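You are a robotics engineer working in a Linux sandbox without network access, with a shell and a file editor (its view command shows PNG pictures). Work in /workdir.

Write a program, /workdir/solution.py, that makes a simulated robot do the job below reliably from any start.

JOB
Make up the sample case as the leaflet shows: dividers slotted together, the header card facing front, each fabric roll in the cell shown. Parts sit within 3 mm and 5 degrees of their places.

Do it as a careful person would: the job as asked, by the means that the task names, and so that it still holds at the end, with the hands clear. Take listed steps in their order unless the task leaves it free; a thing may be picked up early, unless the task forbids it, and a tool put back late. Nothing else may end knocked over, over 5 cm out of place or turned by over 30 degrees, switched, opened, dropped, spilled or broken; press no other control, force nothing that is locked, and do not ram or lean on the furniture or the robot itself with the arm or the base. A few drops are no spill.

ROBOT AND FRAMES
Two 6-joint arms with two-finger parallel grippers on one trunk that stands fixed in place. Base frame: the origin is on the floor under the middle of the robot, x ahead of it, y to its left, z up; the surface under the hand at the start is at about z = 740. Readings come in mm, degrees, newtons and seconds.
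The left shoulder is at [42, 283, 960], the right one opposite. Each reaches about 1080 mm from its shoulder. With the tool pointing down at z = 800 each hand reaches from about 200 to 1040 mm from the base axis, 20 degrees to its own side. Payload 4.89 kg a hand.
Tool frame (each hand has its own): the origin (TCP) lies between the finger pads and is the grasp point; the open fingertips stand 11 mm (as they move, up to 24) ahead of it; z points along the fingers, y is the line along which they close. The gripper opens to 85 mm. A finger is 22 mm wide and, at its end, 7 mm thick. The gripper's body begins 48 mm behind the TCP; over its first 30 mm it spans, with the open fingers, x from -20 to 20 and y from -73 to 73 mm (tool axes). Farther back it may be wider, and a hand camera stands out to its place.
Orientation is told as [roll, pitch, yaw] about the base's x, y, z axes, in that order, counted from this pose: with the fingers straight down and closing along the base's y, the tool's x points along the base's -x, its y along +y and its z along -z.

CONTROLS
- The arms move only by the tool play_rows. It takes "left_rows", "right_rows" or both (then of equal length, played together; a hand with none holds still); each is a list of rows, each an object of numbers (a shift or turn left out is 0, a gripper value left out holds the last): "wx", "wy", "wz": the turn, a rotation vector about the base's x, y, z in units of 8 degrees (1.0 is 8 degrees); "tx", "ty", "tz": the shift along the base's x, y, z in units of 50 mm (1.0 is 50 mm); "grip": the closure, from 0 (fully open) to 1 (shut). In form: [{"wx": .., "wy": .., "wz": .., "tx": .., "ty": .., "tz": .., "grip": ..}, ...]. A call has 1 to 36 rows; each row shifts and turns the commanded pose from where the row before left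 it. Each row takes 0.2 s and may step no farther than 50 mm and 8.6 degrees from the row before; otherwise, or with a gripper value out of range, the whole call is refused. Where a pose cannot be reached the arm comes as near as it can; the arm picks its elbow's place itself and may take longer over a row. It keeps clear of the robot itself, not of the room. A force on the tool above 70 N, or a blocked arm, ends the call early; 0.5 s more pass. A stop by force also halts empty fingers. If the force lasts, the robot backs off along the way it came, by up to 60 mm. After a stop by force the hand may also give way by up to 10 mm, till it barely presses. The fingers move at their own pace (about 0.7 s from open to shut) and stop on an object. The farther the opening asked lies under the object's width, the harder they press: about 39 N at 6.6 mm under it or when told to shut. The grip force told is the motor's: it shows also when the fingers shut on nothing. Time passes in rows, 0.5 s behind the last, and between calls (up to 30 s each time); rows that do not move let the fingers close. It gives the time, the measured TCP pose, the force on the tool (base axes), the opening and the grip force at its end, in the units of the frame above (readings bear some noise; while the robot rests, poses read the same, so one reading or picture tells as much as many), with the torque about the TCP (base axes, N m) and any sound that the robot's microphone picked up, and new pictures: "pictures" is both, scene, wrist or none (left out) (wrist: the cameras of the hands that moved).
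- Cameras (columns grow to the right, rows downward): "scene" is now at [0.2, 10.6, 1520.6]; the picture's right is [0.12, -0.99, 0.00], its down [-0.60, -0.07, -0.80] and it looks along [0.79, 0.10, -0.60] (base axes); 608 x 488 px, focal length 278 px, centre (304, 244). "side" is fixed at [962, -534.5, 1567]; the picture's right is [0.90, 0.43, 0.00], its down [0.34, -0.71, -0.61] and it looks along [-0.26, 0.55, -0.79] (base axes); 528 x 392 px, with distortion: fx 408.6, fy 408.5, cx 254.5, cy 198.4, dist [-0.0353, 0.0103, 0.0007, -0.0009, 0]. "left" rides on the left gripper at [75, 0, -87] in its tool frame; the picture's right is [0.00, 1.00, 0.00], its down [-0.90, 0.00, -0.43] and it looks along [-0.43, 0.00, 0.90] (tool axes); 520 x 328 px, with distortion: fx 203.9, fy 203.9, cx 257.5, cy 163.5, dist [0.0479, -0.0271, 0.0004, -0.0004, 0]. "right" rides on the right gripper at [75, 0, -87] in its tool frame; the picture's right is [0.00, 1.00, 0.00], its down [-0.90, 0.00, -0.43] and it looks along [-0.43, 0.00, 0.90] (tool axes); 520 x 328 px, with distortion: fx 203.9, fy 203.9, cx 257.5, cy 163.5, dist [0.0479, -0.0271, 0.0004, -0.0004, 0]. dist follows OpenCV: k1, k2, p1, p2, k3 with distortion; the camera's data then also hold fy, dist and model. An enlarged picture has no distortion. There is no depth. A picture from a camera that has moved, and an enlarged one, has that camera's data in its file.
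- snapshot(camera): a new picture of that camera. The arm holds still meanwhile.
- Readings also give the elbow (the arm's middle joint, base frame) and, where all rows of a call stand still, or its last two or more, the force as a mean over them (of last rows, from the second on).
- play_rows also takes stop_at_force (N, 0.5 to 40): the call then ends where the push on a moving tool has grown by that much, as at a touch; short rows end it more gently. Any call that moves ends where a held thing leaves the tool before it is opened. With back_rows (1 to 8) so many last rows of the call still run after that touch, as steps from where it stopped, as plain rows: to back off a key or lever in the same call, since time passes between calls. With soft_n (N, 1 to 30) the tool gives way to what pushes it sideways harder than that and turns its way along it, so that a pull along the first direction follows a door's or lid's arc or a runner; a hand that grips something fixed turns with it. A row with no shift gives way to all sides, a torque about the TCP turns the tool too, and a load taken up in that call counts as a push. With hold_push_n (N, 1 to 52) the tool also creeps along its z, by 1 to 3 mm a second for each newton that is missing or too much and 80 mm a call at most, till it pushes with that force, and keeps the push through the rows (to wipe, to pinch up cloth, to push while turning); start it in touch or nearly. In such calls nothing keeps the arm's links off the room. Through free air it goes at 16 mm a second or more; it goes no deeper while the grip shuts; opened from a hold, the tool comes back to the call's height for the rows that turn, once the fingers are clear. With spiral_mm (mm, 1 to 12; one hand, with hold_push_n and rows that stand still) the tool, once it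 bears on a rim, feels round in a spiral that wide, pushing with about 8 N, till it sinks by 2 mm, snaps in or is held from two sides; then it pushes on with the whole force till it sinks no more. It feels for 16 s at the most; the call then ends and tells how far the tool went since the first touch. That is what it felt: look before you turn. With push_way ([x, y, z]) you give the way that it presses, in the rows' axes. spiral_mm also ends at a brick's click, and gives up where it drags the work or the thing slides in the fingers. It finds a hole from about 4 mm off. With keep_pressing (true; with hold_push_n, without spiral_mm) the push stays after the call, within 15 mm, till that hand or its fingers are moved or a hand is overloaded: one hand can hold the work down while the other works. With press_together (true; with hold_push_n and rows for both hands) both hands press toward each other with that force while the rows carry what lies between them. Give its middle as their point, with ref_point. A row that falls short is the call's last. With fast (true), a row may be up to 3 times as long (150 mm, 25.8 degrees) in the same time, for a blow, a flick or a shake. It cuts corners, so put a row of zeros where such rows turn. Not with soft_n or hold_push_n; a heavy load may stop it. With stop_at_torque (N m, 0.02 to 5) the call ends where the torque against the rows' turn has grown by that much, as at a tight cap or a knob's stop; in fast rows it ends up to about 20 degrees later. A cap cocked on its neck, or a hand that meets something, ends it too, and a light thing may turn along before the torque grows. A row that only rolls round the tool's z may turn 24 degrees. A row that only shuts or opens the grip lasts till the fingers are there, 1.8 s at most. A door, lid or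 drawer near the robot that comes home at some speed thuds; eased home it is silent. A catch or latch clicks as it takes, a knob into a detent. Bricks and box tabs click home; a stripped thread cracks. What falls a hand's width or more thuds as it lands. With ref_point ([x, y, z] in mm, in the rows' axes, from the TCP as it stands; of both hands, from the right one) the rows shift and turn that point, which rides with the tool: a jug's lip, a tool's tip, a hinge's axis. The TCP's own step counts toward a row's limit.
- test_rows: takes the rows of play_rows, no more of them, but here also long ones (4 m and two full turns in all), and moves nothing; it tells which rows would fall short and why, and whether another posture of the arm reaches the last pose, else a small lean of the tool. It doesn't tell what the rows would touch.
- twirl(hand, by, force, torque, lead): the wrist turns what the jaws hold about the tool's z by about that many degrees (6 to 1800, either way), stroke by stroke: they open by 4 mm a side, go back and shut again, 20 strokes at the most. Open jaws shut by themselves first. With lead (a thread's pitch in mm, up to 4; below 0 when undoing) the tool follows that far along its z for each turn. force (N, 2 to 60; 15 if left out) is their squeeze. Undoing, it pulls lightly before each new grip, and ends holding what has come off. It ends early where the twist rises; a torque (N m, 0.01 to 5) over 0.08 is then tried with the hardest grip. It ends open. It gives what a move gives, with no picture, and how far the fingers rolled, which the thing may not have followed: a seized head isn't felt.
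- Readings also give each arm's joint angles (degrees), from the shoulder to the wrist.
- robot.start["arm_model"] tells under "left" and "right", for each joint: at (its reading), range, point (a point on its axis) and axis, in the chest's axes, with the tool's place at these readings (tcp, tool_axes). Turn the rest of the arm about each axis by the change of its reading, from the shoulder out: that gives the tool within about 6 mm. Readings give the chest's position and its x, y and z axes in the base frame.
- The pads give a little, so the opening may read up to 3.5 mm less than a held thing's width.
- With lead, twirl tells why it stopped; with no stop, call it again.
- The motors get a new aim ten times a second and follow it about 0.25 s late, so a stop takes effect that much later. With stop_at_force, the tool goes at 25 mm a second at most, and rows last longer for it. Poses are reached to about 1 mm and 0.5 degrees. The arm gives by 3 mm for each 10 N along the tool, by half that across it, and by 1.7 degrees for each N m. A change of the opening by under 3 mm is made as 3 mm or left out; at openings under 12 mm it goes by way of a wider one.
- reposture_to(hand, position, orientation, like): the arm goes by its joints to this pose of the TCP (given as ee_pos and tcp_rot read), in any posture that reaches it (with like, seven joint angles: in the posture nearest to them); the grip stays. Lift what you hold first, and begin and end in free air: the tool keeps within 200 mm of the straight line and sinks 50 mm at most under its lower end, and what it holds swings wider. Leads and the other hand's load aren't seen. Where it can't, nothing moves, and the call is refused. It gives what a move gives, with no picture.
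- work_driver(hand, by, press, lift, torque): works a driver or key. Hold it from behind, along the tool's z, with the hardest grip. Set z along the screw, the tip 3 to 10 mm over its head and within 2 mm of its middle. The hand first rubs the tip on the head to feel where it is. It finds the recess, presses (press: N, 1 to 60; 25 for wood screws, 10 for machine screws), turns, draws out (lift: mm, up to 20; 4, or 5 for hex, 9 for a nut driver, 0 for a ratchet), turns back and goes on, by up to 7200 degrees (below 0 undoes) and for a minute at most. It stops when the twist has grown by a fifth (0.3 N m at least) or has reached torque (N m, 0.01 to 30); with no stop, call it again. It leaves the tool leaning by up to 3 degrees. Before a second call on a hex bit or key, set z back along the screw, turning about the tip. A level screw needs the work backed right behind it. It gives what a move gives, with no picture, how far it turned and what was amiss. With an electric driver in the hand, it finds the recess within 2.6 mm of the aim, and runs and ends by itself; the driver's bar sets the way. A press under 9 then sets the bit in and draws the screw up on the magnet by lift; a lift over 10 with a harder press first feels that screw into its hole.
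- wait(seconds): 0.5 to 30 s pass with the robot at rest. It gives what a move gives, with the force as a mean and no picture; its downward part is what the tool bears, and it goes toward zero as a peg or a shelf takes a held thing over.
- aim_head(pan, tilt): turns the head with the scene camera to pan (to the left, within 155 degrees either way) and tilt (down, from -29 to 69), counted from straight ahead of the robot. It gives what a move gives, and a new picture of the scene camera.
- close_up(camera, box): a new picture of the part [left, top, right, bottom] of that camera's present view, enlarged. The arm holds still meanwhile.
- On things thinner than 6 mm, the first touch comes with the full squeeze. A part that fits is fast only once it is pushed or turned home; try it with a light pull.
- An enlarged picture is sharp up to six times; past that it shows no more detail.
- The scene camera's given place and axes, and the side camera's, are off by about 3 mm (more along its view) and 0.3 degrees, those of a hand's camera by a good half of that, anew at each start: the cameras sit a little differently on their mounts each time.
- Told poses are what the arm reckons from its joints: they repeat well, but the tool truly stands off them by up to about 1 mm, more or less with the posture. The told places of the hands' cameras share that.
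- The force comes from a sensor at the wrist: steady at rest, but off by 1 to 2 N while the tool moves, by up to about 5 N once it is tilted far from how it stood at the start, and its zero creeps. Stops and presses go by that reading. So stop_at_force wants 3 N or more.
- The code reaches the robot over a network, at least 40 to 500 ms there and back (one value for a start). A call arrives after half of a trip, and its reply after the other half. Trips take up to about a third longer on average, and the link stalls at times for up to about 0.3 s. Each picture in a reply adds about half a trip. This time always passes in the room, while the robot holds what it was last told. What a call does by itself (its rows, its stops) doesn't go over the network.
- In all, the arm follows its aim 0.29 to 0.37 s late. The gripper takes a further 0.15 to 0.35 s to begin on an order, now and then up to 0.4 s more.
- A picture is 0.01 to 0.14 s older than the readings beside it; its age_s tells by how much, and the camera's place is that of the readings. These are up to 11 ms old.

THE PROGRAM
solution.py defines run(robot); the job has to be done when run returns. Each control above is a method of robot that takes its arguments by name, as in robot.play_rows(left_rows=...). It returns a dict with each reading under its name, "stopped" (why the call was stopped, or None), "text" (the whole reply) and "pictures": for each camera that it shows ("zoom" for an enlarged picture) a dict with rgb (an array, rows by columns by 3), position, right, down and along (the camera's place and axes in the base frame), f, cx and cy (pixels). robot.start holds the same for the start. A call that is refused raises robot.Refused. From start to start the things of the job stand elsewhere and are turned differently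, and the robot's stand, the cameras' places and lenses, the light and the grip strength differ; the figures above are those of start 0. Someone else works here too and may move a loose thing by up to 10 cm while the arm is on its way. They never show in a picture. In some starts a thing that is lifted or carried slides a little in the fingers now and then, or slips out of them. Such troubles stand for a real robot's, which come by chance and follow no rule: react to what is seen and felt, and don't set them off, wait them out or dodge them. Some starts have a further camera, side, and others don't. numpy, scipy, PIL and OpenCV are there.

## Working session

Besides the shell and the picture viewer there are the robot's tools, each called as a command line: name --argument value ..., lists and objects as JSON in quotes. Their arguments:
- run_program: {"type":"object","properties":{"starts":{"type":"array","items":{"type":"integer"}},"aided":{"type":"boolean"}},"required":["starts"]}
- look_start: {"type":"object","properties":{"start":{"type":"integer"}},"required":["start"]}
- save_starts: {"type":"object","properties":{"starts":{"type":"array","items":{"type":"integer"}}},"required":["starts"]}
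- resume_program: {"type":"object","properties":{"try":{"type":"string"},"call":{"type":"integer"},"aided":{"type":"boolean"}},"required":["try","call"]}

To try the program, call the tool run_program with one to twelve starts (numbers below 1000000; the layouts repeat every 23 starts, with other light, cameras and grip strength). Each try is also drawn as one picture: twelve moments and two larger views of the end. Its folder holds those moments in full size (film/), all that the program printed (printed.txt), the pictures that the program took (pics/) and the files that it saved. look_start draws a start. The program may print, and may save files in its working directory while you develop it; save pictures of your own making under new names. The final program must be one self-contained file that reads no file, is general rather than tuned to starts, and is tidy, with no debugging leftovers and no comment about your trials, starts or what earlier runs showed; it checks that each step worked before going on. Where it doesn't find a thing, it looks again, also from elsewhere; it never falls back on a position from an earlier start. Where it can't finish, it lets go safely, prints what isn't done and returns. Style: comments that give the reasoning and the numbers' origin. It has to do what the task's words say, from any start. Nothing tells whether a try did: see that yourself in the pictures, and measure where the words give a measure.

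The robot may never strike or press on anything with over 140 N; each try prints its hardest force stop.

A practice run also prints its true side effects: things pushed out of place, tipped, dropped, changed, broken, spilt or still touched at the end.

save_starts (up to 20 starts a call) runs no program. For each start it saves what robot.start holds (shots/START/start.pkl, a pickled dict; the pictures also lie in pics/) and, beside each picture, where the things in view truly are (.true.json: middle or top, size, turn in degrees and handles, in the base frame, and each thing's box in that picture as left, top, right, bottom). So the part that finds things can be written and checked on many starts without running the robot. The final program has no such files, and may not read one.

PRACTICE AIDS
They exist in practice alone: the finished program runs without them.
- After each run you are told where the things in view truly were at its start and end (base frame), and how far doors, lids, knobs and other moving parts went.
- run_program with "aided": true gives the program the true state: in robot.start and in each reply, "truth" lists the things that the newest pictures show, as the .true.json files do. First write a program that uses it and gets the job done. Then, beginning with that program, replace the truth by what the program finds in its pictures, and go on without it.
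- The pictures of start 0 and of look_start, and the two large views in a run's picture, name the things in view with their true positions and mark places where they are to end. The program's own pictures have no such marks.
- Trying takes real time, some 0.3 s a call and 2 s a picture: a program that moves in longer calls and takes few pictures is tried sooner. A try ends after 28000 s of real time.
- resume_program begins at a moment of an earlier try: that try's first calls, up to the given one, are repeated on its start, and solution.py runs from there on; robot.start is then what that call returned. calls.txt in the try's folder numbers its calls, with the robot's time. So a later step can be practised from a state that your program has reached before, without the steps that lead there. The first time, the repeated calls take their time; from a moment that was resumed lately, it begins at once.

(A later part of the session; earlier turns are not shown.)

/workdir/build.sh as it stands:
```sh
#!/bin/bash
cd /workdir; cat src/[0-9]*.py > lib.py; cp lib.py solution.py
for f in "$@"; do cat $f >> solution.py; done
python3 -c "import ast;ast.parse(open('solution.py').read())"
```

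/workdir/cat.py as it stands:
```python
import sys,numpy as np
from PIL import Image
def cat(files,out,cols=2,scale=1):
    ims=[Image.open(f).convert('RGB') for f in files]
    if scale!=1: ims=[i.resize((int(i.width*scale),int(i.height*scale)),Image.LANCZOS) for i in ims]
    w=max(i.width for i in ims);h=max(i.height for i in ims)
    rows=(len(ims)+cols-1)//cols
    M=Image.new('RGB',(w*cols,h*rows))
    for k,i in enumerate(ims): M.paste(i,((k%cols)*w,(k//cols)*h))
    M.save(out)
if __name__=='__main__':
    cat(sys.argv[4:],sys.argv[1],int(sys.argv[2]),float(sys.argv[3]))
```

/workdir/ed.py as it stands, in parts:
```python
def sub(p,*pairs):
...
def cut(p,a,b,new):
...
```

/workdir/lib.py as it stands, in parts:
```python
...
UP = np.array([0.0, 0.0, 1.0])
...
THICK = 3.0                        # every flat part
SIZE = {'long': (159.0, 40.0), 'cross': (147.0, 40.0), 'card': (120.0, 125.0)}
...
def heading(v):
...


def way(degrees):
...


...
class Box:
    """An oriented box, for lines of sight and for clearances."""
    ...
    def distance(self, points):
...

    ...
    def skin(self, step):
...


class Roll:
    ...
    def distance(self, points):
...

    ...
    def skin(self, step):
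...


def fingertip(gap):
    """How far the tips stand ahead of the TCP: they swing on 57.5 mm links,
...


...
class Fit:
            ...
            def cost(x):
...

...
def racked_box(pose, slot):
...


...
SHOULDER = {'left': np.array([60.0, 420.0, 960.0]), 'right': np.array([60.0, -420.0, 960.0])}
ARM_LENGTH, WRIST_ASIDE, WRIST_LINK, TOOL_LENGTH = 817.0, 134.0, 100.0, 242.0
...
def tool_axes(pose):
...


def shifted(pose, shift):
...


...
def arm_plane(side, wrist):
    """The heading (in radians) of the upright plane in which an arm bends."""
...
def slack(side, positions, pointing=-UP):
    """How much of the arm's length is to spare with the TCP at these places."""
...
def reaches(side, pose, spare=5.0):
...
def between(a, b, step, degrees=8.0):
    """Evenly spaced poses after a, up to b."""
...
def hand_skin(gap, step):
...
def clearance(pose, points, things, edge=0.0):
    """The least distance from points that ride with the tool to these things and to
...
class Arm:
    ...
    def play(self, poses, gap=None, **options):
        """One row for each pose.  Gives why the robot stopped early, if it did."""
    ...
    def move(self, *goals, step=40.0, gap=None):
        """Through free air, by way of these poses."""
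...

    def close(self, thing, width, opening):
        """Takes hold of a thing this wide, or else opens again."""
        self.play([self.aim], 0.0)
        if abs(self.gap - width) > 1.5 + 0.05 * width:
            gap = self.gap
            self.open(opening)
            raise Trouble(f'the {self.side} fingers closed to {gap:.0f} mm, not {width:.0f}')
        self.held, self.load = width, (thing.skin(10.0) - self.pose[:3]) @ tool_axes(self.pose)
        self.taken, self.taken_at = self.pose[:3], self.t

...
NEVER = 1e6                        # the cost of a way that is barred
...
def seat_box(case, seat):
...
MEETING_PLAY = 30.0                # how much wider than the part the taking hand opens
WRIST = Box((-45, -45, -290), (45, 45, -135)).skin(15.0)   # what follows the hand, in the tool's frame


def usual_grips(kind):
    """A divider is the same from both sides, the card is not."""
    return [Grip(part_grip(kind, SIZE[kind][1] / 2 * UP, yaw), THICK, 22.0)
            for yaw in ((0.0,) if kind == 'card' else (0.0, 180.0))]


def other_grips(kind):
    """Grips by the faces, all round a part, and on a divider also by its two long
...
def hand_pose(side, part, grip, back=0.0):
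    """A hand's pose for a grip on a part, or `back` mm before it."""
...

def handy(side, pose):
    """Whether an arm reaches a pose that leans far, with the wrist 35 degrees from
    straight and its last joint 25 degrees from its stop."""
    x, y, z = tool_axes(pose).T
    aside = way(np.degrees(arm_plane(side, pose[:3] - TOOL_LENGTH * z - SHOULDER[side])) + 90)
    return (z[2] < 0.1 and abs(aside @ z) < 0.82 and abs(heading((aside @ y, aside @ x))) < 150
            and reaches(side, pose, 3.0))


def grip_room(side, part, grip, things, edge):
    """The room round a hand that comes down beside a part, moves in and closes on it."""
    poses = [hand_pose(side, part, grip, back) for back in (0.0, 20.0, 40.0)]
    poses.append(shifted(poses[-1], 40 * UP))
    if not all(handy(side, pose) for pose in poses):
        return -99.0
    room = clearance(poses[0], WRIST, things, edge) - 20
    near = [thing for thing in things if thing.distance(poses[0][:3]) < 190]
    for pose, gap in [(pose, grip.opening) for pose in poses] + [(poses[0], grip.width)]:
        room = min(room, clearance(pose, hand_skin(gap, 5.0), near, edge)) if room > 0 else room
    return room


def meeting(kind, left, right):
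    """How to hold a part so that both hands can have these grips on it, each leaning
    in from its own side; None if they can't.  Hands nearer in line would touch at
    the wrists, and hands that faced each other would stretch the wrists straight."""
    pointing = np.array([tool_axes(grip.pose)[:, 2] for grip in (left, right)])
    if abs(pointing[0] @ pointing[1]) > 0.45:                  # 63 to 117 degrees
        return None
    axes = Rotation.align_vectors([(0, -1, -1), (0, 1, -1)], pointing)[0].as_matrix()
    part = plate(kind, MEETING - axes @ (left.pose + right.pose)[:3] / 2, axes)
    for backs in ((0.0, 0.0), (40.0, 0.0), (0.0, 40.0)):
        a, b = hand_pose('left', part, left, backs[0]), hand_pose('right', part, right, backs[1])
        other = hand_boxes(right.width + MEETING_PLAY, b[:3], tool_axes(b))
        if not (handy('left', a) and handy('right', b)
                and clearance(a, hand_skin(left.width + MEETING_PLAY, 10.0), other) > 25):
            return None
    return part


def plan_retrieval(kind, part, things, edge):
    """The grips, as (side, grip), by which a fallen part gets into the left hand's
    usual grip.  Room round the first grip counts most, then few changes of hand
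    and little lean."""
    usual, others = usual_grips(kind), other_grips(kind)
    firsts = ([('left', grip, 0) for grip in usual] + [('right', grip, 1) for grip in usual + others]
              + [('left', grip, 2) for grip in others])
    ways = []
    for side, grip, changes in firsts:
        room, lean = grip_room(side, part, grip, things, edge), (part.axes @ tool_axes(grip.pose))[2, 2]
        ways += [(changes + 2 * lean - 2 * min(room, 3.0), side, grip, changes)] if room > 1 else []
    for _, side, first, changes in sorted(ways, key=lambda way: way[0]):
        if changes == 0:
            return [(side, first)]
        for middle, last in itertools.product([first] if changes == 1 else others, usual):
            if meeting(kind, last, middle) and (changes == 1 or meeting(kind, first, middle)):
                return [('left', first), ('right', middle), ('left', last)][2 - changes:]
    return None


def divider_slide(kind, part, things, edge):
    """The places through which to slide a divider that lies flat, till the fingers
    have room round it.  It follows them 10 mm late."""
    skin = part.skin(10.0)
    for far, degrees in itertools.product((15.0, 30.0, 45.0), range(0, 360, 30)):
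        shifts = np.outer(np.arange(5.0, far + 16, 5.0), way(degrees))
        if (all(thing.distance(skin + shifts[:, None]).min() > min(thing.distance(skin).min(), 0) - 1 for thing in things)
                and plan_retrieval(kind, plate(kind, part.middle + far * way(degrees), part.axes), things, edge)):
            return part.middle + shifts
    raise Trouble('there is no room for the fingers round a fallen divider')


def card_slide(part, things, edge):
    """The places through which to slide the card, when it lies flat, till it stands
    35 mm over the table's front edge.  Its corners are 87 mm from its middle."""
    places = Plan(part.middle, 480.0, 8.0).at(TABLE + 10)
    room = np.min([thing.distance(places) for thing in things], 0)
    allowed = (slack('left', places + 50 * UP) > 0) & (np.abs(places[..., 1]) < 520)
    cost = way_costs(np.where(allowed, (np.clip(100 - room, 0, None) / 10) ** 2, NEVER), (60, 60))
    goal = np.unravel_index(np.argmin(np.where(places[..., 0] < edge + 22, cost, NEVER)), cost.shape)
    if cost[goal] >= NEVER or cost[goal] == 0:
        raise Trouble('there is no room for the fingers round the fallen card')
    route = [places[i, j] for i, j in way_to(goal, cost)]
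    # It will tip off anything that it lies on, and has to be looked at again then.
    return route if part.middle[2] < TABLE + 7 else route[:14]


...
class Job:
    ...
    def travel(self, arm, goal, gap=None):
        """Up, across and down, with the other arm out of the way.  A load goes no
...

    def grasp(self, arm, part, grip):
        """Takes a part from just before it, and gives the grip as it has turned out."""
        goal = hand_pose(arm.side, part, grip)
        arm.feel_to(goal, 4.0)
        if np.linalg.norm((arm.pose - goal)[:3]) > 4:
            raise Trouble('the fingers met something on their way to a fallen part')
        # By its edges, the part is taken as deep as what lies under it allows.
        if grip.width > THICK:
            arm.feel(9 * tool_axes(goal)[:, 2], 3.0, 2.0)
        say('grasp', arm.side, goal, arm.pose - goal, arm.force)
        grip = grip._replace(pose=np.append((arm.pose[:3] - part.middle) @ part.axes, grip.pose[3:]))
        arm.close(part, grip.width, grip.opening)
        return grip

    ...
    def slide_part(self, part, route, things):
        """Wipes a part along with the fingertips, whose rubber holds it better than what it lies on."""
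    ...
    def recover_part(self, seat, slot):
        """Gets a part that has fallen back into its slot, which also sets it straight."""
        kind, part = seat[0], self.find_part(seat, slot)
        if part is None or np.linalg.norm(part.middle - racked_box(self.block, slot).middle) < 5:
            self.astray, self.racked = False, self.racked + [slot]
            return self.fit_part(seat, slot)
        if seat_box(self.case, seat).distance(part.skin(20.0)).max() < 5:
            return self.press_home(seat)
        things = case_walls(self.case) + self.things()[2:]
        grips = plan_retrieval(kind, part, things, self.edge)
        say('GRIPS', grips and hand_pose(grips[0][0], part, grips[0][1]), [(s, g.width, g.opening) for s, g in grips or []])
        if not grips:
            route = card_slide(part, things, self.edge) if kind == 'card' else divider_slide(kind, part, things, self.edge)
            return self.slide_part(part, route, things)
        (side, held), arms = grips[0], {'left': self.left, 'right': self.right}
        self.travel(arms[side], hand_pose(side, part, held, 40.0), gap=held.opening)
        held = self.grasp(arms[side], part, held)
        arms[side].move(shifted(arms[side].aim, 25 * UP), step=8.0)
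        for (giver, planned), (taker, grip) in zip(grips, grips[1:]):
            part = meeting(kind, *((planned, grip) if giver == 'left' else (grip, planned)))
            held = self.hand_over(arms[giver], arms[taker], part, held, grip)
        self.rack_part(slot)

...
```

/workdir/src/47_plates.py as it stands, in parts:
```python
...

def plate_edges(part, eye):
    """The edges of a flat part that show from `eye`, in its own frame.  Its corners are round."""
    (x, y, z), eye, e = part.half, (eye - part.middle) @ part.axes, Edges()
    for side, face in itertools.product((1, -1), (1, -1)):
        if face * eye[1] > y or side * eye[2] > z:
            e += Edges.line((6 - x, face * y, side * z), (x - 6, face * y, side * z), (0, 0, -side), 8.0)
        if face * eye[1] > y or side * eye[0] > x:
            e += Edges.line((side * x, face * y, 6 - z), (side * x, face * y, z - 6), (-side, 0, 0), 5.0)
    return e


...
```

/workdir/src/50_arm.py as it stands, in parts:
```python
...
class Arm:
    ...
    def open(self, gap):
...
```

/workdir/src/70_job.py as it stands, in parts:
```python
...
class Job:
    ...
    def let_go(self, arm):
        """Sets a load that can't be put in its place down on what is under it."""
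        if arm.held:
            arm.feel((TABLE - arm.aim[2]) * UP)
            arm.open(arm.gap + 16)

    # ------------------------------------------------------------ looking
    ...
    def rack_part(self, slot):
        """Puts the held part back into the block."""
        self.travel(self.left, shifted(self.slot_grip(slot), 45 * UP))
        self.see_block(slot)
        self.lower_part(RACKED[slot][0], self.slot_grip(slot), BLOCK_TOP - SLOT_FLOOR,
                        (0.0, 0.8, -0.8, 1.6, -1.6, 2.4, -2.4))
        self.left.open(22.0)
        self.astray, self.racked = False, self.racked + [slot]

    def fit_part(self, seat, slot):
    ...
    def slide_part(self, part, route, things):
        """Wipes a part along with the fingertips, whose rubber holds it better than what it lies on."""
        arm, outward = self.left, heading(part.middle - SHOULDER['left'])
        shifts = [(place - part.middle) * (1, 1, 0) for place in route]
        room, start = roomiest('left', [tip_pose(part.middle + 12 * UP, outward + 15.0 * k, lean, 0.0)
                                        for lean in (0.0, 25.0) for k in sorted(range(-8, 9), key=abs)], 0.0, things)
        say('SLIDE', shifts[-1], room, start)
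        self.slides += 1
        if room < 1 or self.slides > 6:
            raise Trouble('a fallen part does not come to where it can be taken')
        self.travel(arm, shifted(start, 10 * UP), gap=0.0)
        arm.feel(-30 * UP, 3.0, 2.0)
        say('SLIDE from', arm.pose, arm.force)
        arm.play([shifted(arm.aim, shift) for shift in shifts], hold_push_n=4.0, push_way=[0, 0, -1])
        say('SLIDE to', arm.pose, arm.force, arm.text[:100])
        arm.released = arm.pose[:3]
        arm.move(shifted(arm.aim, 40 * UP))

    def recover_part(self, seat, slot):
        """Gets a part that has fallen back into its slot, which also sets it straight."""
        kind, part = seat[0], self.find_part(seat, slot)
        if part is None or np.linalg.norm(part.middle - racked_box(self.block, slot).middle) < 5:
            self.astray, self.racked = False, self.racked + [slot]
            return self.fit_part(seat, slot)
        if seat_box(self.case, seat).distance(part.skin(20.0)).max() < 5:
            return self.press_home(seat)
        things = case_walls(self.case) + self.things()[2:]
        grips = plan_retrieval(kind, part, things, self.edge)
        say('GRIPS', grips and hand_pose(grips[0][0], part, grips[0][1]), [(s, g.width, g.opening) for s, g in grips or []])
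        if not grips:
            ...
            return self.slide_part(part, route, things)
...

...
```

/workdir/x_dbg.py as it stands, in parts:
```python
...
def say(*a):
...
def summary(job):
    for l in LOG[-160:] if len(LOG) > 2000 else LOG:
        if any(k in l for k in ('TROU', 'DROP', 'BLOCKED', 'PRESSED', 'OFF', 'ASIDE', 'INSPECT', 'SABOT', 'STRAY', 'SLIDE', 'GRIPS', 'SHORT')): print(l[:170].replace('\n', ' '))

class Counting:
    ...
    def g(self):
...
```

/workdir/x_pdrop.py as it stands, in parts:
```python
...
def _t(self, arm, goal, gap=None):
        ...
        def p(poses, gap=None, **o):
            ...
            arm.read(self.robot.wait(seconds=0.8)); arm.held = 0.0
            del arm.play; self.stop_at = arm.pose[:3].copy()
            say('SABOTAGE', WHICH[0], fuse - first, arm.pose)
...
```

```bash
cd /workdir && cat > /tmp/e6.py <<'EOF'
from ed import *
cut('65_grips.py','def handy(','def meeting(','''def handy(side, pose):
    """Whether an arm reaches a pose with its last joint 25 degrees from its stop.  At
    a lean of over 55 degrees the wrist would come down among the things on the table."""
    x, y, z = tool_axes(pose).T
    aside = way(np.degrees(arm_plane(side, pose[:3] - TOOL_LENGTH * z - SHOULDER[side])) + 90)
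    return z[2] < -0.57 and abs(heading((aside @ y, aside @ x))) < 150 and reaches(side, pose, 3.0)


def slanted(part, grip, degrees):
    """A part as it would be in line with fingers that meet its edge at this slant."""
    axes = part.axes @ tool_axes(grip.pose)
    pivot = part.middle + part.axes @ grip.pose[:3] + (fingertip(THICK) - 7) * axes[:, 2]
    spin = Rotation.from_rotvec(degrees * axes[:, 0], degrees=True).as_matrix()
    return Box(-part.half, part.half, pivot + spin @ (part.middle - pivot), spin @ part.axes)


def grip_room(side, part, grip, things, edge):
    """The room round a hand that comes down beside a part, moves in and closes on it."""
    if not handy(side, hand_pose(side, part, grip)):
        return -99.0
    poses = [hand_pose(side, part, grip, back) for back in (0.0, 20.0, 40.0)]
    poses.append(shifted(poses[-1], 40 * UP))
    near = [thing for thing in things if thing.distance(poses[0][:3]) < 190]
    room = 99.0 if handy(side, poses[-1]) else -99.0
    for pose, gap in [(pose, grip.opening) for pose in poses] + [(poses[0], grip.width)]:
        room = min(room, clearance(pose, hand_skin(gap, 5.0), near, edge)) if room > 0 else room
    return room


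''')
cut('65_grips.py','WRIST = Box','\n\ndef usual','')
cut('65_grips.py','def plan_retrieval(','def divider_slide','''def plan_retrieval(kind, part, things, edge):
    """The grips, as (side, grip), by which a fallen part gets into the left hand's
    usual grip, and the slant of the first.  A card that lies flat can only be met at a
    slant.  Room round the first grip counts most, then few changes of hand and little lean."""
    usual, others, ways = usual_grips(kind), other_grips(kind), []
    firsts = ([('left', grip, 0) for grip in usual] + [('right', grip, 1) for grip in usual + others]
              + [('left', grip, 2) for grip in others])
    for (side, grip, changes), slant in itertools.product(firsts, (0, 20, -20, 38, -38) if kind == 'card' else (0,)):
        grip, met = grip._replace(opening=grip.opening + 0.3 * abs(slant)), slanted(part, grip, slant)
        room = grip_room(side, met, grip, things, edge) if grip.opening > 21 + 0.3 * abs(slant) or not slant else 0
        if room > 1:
            lean = (met.axes @ tool_axes(grip.pose))[2, 2]
            ways.append((changes + 2 * lean + abs(slant) / 10 - 2 * min(room, 3.0), side, grip, changes, slant))
    for _, side, first, changes, slant in sorted(ways, key=lambda way: way[0]):
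        if changes == 0:
            return [(side, first)], slant
        for middle, last in itertools.product([first] if changes == 1 else others, usual):
            if meeting(kind, last, middle) and (changes == 1 or meeting(kind, first, middle)):
                return [('left', first), ('right', middle), ('left', last)][2 - changes:], slant
    return None


''')
sub('65_grips.py','''    goal = np.unravel_index(np.argmin(np.where(places[..., 0] < edge + 22, cost, NEVER)), cost.shape)
    if cost[goal] >= NEVER or cost[goal] == 0:
''','''    # Nearer to the shoulder, the wrist would not bend far enough for the grip.
    cost_there = np.where((np.abs(places[..., 0] - edge - 20) < 5) & (slack('left', places) < 330), cost, NEVER)
    goal = np.unravel_index(cost_there.argmin(), cost.shape)
    if not 0 < cost_there[goal] < NEVER:
''')
sub('50_arm.py','''    def close(self, thing, width, opening):
        """Takes hold of a thing this wide, or else opens again."""
        self.play([self.aim], 0.0)
''','''    def close(self, thing, width, opening, rise=0.0):
        """Takes hold of a thing this wide, or else opens again.  One that is met at a
        slant has to `rise` before it lies flat between the pads."""
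        load = (thing.skin(10.0) - self.pose[:3]) @ tool_axes(self.pose)
        self.play([self.aim], 0.0)
        if rise:
            say('SLANT', self.gap, self.force)
            self.play(between(self.aim, shifted(self.aim, rise * UP), 6.0), 0.0)
            say('SLANT', self.gap, self.force)
''','''self.held, self.load = width, (thing.skin(10.0) - self.pose[:3]) @ tool_axes(self.pose)''','''self.held, self.load = width, load''')
sub('70_job.py','def grasp(self, arm, part, grip):','def grasp(self, arm, part, grip, rise=0.0):','arm.close(part, grip.width, grip.opening)','arm.close(part, grip.width, grip.opening, rise)')
cut('70_job.py','        grips = plan_retrieval(','        arms[side].move(shifted(arms','''        plan = plan_retrieval(kind, part, things, self.edge)
        if not plan:
            route = card_slide(part, things, self.edge) if kind == 'card' else divider_slide(kind, part, things, self.edge)
            return self.slide_part(part, route, things)
        grips, slant = plan
        (side, held), arms = grips[0], {'left': self.left, 'right': self.right}
        part = slanted(part, held, slant)
        say('GRIPS', hand_pose(side, part, held), slant, [(s, float(g.width), float(g.opening)) for s, g in grips])
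        self.travel(arms[side], hand_pose(side, part, held, 40.0), gap=held.opening)
        held = self.grasp(arms[side], part, held, SIZE[kind][1] * np.sin(np.radians(abs(slant))))
''')
EOF
PYTHONPATH=. python /tmp/e6.py && sed -i "s/'SLIDE', 'GRIPS'/'SLIDE', 'SLANT', 'GRIPS'/" x_dbg.py && ./build.sh x_dbg.py x_resume.py && python -c "
from lib import *
for p in [(636,457,750),(540,450,750),(540,200,750),(540,100,750),(590,300,750)]: print(p,slack('left',np.array(p,float)))"
```

```text
(636, 457, 750) 354.47474822446344
(540, 450, 750) 453.6962048678132
(540, 200, 750) 405.02643067790257
(540, 100, 750) 354.7813536776132
(590, 300, 750) 389.166994770109
```

```bash
cd /workdir && sed -i "s/slack('left', places) < 330/slack('left', places) < 375/" src/65_grips.py && ./build.sh x_dbg.py x_resume.py
```

```text
(no output)
```

resume_program --try "027_start120" --call 76

```text
start 120: the program ran to its end; ended at 333 s after 80 calls; force stops 0; side effects: none; picture: runs/045_start120/film.png
truly, at the start (base frame, mm): sample case middle [890.0, 70.0, 769.0], turned -96.0 degrees; long divider middle [697.0, 263.0, 768.0], turned -81.0 degrees; cross divider middle [776.0, 277.0, 768.0], turned -81.0 degrees; long divider middle [736.0, 270.0, 768.0], turned -81.0 degrees; cross divider middle [815.0, 283.0, 768.0], turned -81.0 degrees; header card middle [852.0, 289.0, 810.0], turned -81.0 degrees; fabric roll middle [849.0, -165.0, 775.0], turned -121.0 degrees; fabric roll middle [1019.0, -153.0, 775.0], turned -96.0 degrees; fabric roll middle [676.0, 29.0, 775.0], turned -122.0 degrees; fabric roll middle [946.0, -110.0, 775.0], turned -92.0 degrees; fabric roll middle [690.0, -257.0, 775.0], turned 137.0 degrees; fabric roll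 middle [917.0, -176.0, 775.0], turned -104.0 degrees; fabric roll middle [763.0, -178.0, 775.0], turned -63.0 degrees; fabric roll middle [928.0, -246.0, 775.0], turned -72.0 degrees; fabric roll middle [788.0, -91.0, 775.0], turned 61.0 degrees; slotted block middle [776.0, 277.0, 750.0], turned -81.0 degrees
truly, at the end (base frame, mm): sample case middle [865.0, 70.0, 769.0], turned -79.0 degrees; long divider middle [883.0, 73.0, 767.0], turned -79.0 degrees; cross divider middle [776.0, 277.0, 768.0], turned -81.0 degrees; long divider middle [837.0, 64.0, 767.0], turned -79.0 degrees; cross divider middle [816.0, 283.0, 768.0], turned -81.0 degrees; header card middle [940.0, 86.0, 809.0], turned -79.0 degrees; fabric roll middle [849.0, -165.0, 775.0], turned -121.0 degrees; fabric roll middle [1019.0, -153.0, 775.0], turned -96.0 degrees; fabric roll middle [676.0, 29.0, 775.0], turned -122.0 degrees; fabric roll middle [946.0, -110.0, 775.0], turned -92.0 degrees; fabric roll middle [690.0, -257.0, 775.0], turned 137.0 degrees; fabric roll middle [917.0, -176.0, 775.0], turned -104.0 degrees; fabric roll middle [763.0, -178.0, 775.0], turned -63.0 degrees; fabric roll middle [928.0, -246.0, 775.0], turned -72.0 degrees; fabric roll middle [788.0, -91.0, 775.0], turned 61.0 degrees
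resumed 027_start120 76
RECOVERED
STRAY 0.97 [947.25 242.06 743.73] [ 0.06  1.   -0.  ] [ 1.   -0.06  0.  ]
SLIDE [-312.  216.    0.] 15.73 [947.25 242.06 779.97   0.     0.   -11.34]
SLIDE from [946.6 243.8 767.   -0.1   0.  -11.3] [ 0.7 -0.3  0.9]
SLIDE to [635.9 459.3 766.7  -0.1  -0.2 -11.3] [2.2 0.  3.7] t: 196.3 left_ee_pos: [635.9, 459.3, 766.7] left_tcp_rot: [-0.1, -0.2, -11.3] left_ft_force: [2.2, 0
STRAY 1.0 [636.72 457.9  743.05] [ 0.07  1.   -0.  ] [ 1.   -0.07  0.  ]
GRIPS [569.02 453.63 753.54  52.14  -0.12 -68.79] 38 [('left', 3.0, 33.4), ('right', 3.0, 22.0), ('left', 3.0, 22.0)]
SLANT 13.3 [-1.4  0.7  4.2]
SLANT 3.2 [0.1 0.9 1.3]
```

resume_program --try "022_start56" --call 60

```text
start 56: the program ran to its end; ended at 246 s after 66 calls; force stops 0; side effects: none; picture: runs/046_start56/film.png
truly, at the start (base frame, mm): sample case middle [821.0, 20.0, 769.0], turned -91.0 degrees; long divider middle [726.0, 236.0, 768.0], turned -89.0 degrees; cross divider middle [806.0, 237.0, 768.0], turned -89.0 degrees; long divider middle [766.0, 237.0, 768.0], turned -89.0 degrees; cross divider middle [846.0, 238.0, 768.0], turned -89.0 degrees; header card middle [884.0, 238.0, 810.0], turned -89.0 degrees; fabric roll middle [857.0, -221.0, 775.0], turned -87.0 degrees; fabric roll middle [932.0, -278.0, 775.0], turned -90.0 degrees; fabric roll middle [667.0, -62.0, 775.0], turned -14.0 degrees; fabric roll middle [985.0, -107.0, 775.0], turned 49.0 degrees; fabric roll middle [693.0, -209.0, 775.0], turned -116.0 degrees; fabric roll middle [1014.0, -178.0, 775.0], turned -121.0 degrees; fabric roll middle [734.0, -114.0, 775.0], turned 111.0 degrees; fabric roll middle [841.0, -332.0, 775.0], turned -108.0 degrees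; fabric roll middle [818.0, -139.0, 775.0], turned -66.0 degrees; slotted block middle [806.0, 237.0, 750.0], turned -89.0 degrees
truly, at the end (base frame, mm): sample case middle [822.0, 20.0, 769.0], turned -91.0 degrees; long divider middle [840.0, 20.0, 767.0], turned -91.0 degrees; cross divider middle [807.0, 237.0, 768.0], turned -89.0 degrees; long divider middle [793.0, 21.0, 767.0], turned -91.0 degrees; cross divider middle [847.0, 240.0, 768.0], turned -89.0 degrees; header card middle [899.0, 20.0, 809.0], turned -91.0 degrees; fabric roll middle [857.0, -221.0, 775.0], turned -87.0 degrees; fabric roll middle [932.0, -278.0, 775.0], turned -90.0 degrees; fabric roll middle [667.0, -62.0, 775.0], turned -14.0 degrees; fabric roll middle [985.0, -107.0, 775.0], turned 49.0 degrees; fabric roll middle [693.0, -209.0, 775.0], turned -116.0 degrees; fabric roll middle [1014.0, -178.0, 775.0], turned -121.0 degrees; fabric roll middle [734.0, -114.0, 775.0], turned 111.0 degrees; fabric roll middle [841.0, -332.0, 775.0], turned -108.0 degrees; fabric roll middle [818.0, -139.0, 775.0], turned -66.0 degrees
resumed 022_start56 60
RECOVERED
STRAY 0.88 [830.95 204.47 790.13] [ 1. -0. -0.] [0.   1.   0.01]
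GRIPS [ 766.05  163.32  800.31   51.59    0.71 -115.23] 38 [('right', 3.0, 33.4), ('left', 3.0, 22.0)]
SLANT 9.9 [-2.1 -2.8 -0.6]
SLANT 2.7 [-0.8 -0.3 -4.7]
```

```bash
cd /workdir && ls runs/046_start56/film | tr '\n' ' '; grep marks runs/046_start56/log.txt runs/045_start120/log.txt; python cat.py v/a.png 2 1 $(ls runs/046_start56/film/*.png | tail -1) $(ls runs/045_start120/film/*.png | tail -1)
```

```text
00_98s.png 01_104s.png 02_122s.png 03_129s.png 04_139s.png 05_161s.png 06_171s.png 07_191s.png 08_202s.png 09_214s.png 10_238s.png 11_246s.png runs/046_start56/log.txt:marks [np.float64(0.04), np.float64(0.07), np.float64(0.08), np.float64(0.07), np.float64(0.2), np.float64(0.2), np.float64(0.2), np.float64(0.2)]
runs/045_start120/log.txt:marks [np.float64(0.2), np.float64(0.2), np.float64(0.2), np.float64(0.2), np.float64(0.77), np.float64(0.15), np.float64(0.08), np.float64(0.16)]
runs/045_start120/log.txt:marks [np.float64(0.05), np.float64(0.14), np.float64(0.8), np.float64(0.12), np.float64(0.2), np.float64(0.2), np.float64(0.2), np.float64(0.2)]
```

View /workdir/v/a.png

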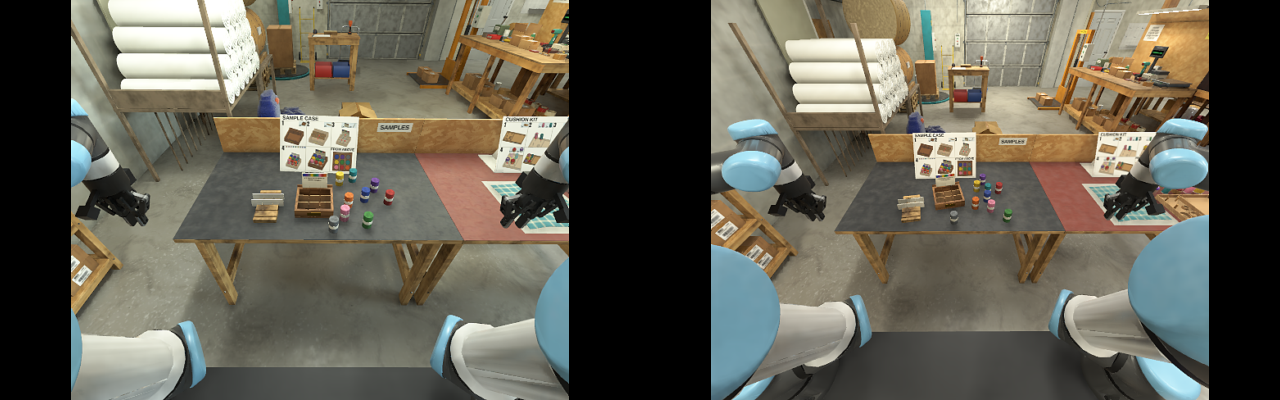

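```bash
cd /workdir && cat > /tmp/e7.py <<'EOF'
from ed import *
sub('70_job.py','''        self.left.open(22.0)
        self.astray, self.racked = False, self.racked + [slot]
''','''        self.left.open(22.0)
''','''            if arm.held:
                self.rack_part(slot)
''','''            if arm.held:
                self.rack_part(slot)
                self.astray = False
''','''        """Gets a part that has fallen back into its slot, which also sets it straight."""
''','''        """Gets a part that has fallen back into its slot, which also sets it straight.  It
        stays astray till it has been seen there the right way up: lying, it may hide that."""
''','''        if part is None or np.linalg.norm(part.middle - racked_box(self.block, slot).middle) < 5:
''','''        if part is None or stands_at(kind, part, racked_box(self.block, slot), -way(self.block[2])):
''','''        if seat_box(self.case, seat).distance(part.skin(20.0)).max() < 5:
''','''        if stands_at(kind, part, seat_box(self.case, seat), -way(self.case[2])):
''')
sub('47_plates.py','''def plate_edges(''','''def stands_at(kind, part, place, front):
    """Whether a flat part stands in a place with its top up and, if it is the card, its print to `front`."""
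    return (np.linalg.norm(part.middle - place.middle) < 6 and place.distance(part.skin(20.0)).max() < 7
            and part.axes[2, 2] > 0.9 and (kind != 'card' or part.axes[:, 1] @ front > 0))


def plate_edges(''')
EOF
PYTHONPATH=. python /tmp/e7.py && cat > x_stop.py <<'EOF'

# practice only: ends when the flat parts are in
_step = Job.step
Job.step = lambda self: _step(self) or (len(self.fitted) == 5 and not self.astray)
EOF
sed -i "s/^CHOICES = .*/CHOICES = (0, 1, 3, 4, 2, 2)/" x_pdrop.py; sed -i "s/say('SLIDE from'/say('slide from'/; s/say('SLIDE to', arm.pose, arm.force, arm.text\[:100\])/say('slide to', arm.pose, arm.force)/" src/70_job.py; sed -i "s/say('SLANT'/say('slant'/" src/50_arm.py; sed -i "s/del arm.play; self.stop_at = arm.pose\[:3\].copy()/del arm.play; self.stop_at = arm.released = arm.pose[:3].copy()/" x_pdrop.py; sed -i "s/'INSPECT', 'SABOT'/'SABOT'/; s/print(l\[:170\]/print(l[:110]/" x_dbg.py; ./build.sh x_dbg.py x_pdrop.py x_stop.py x_check.py
```

```text
(no output)
```

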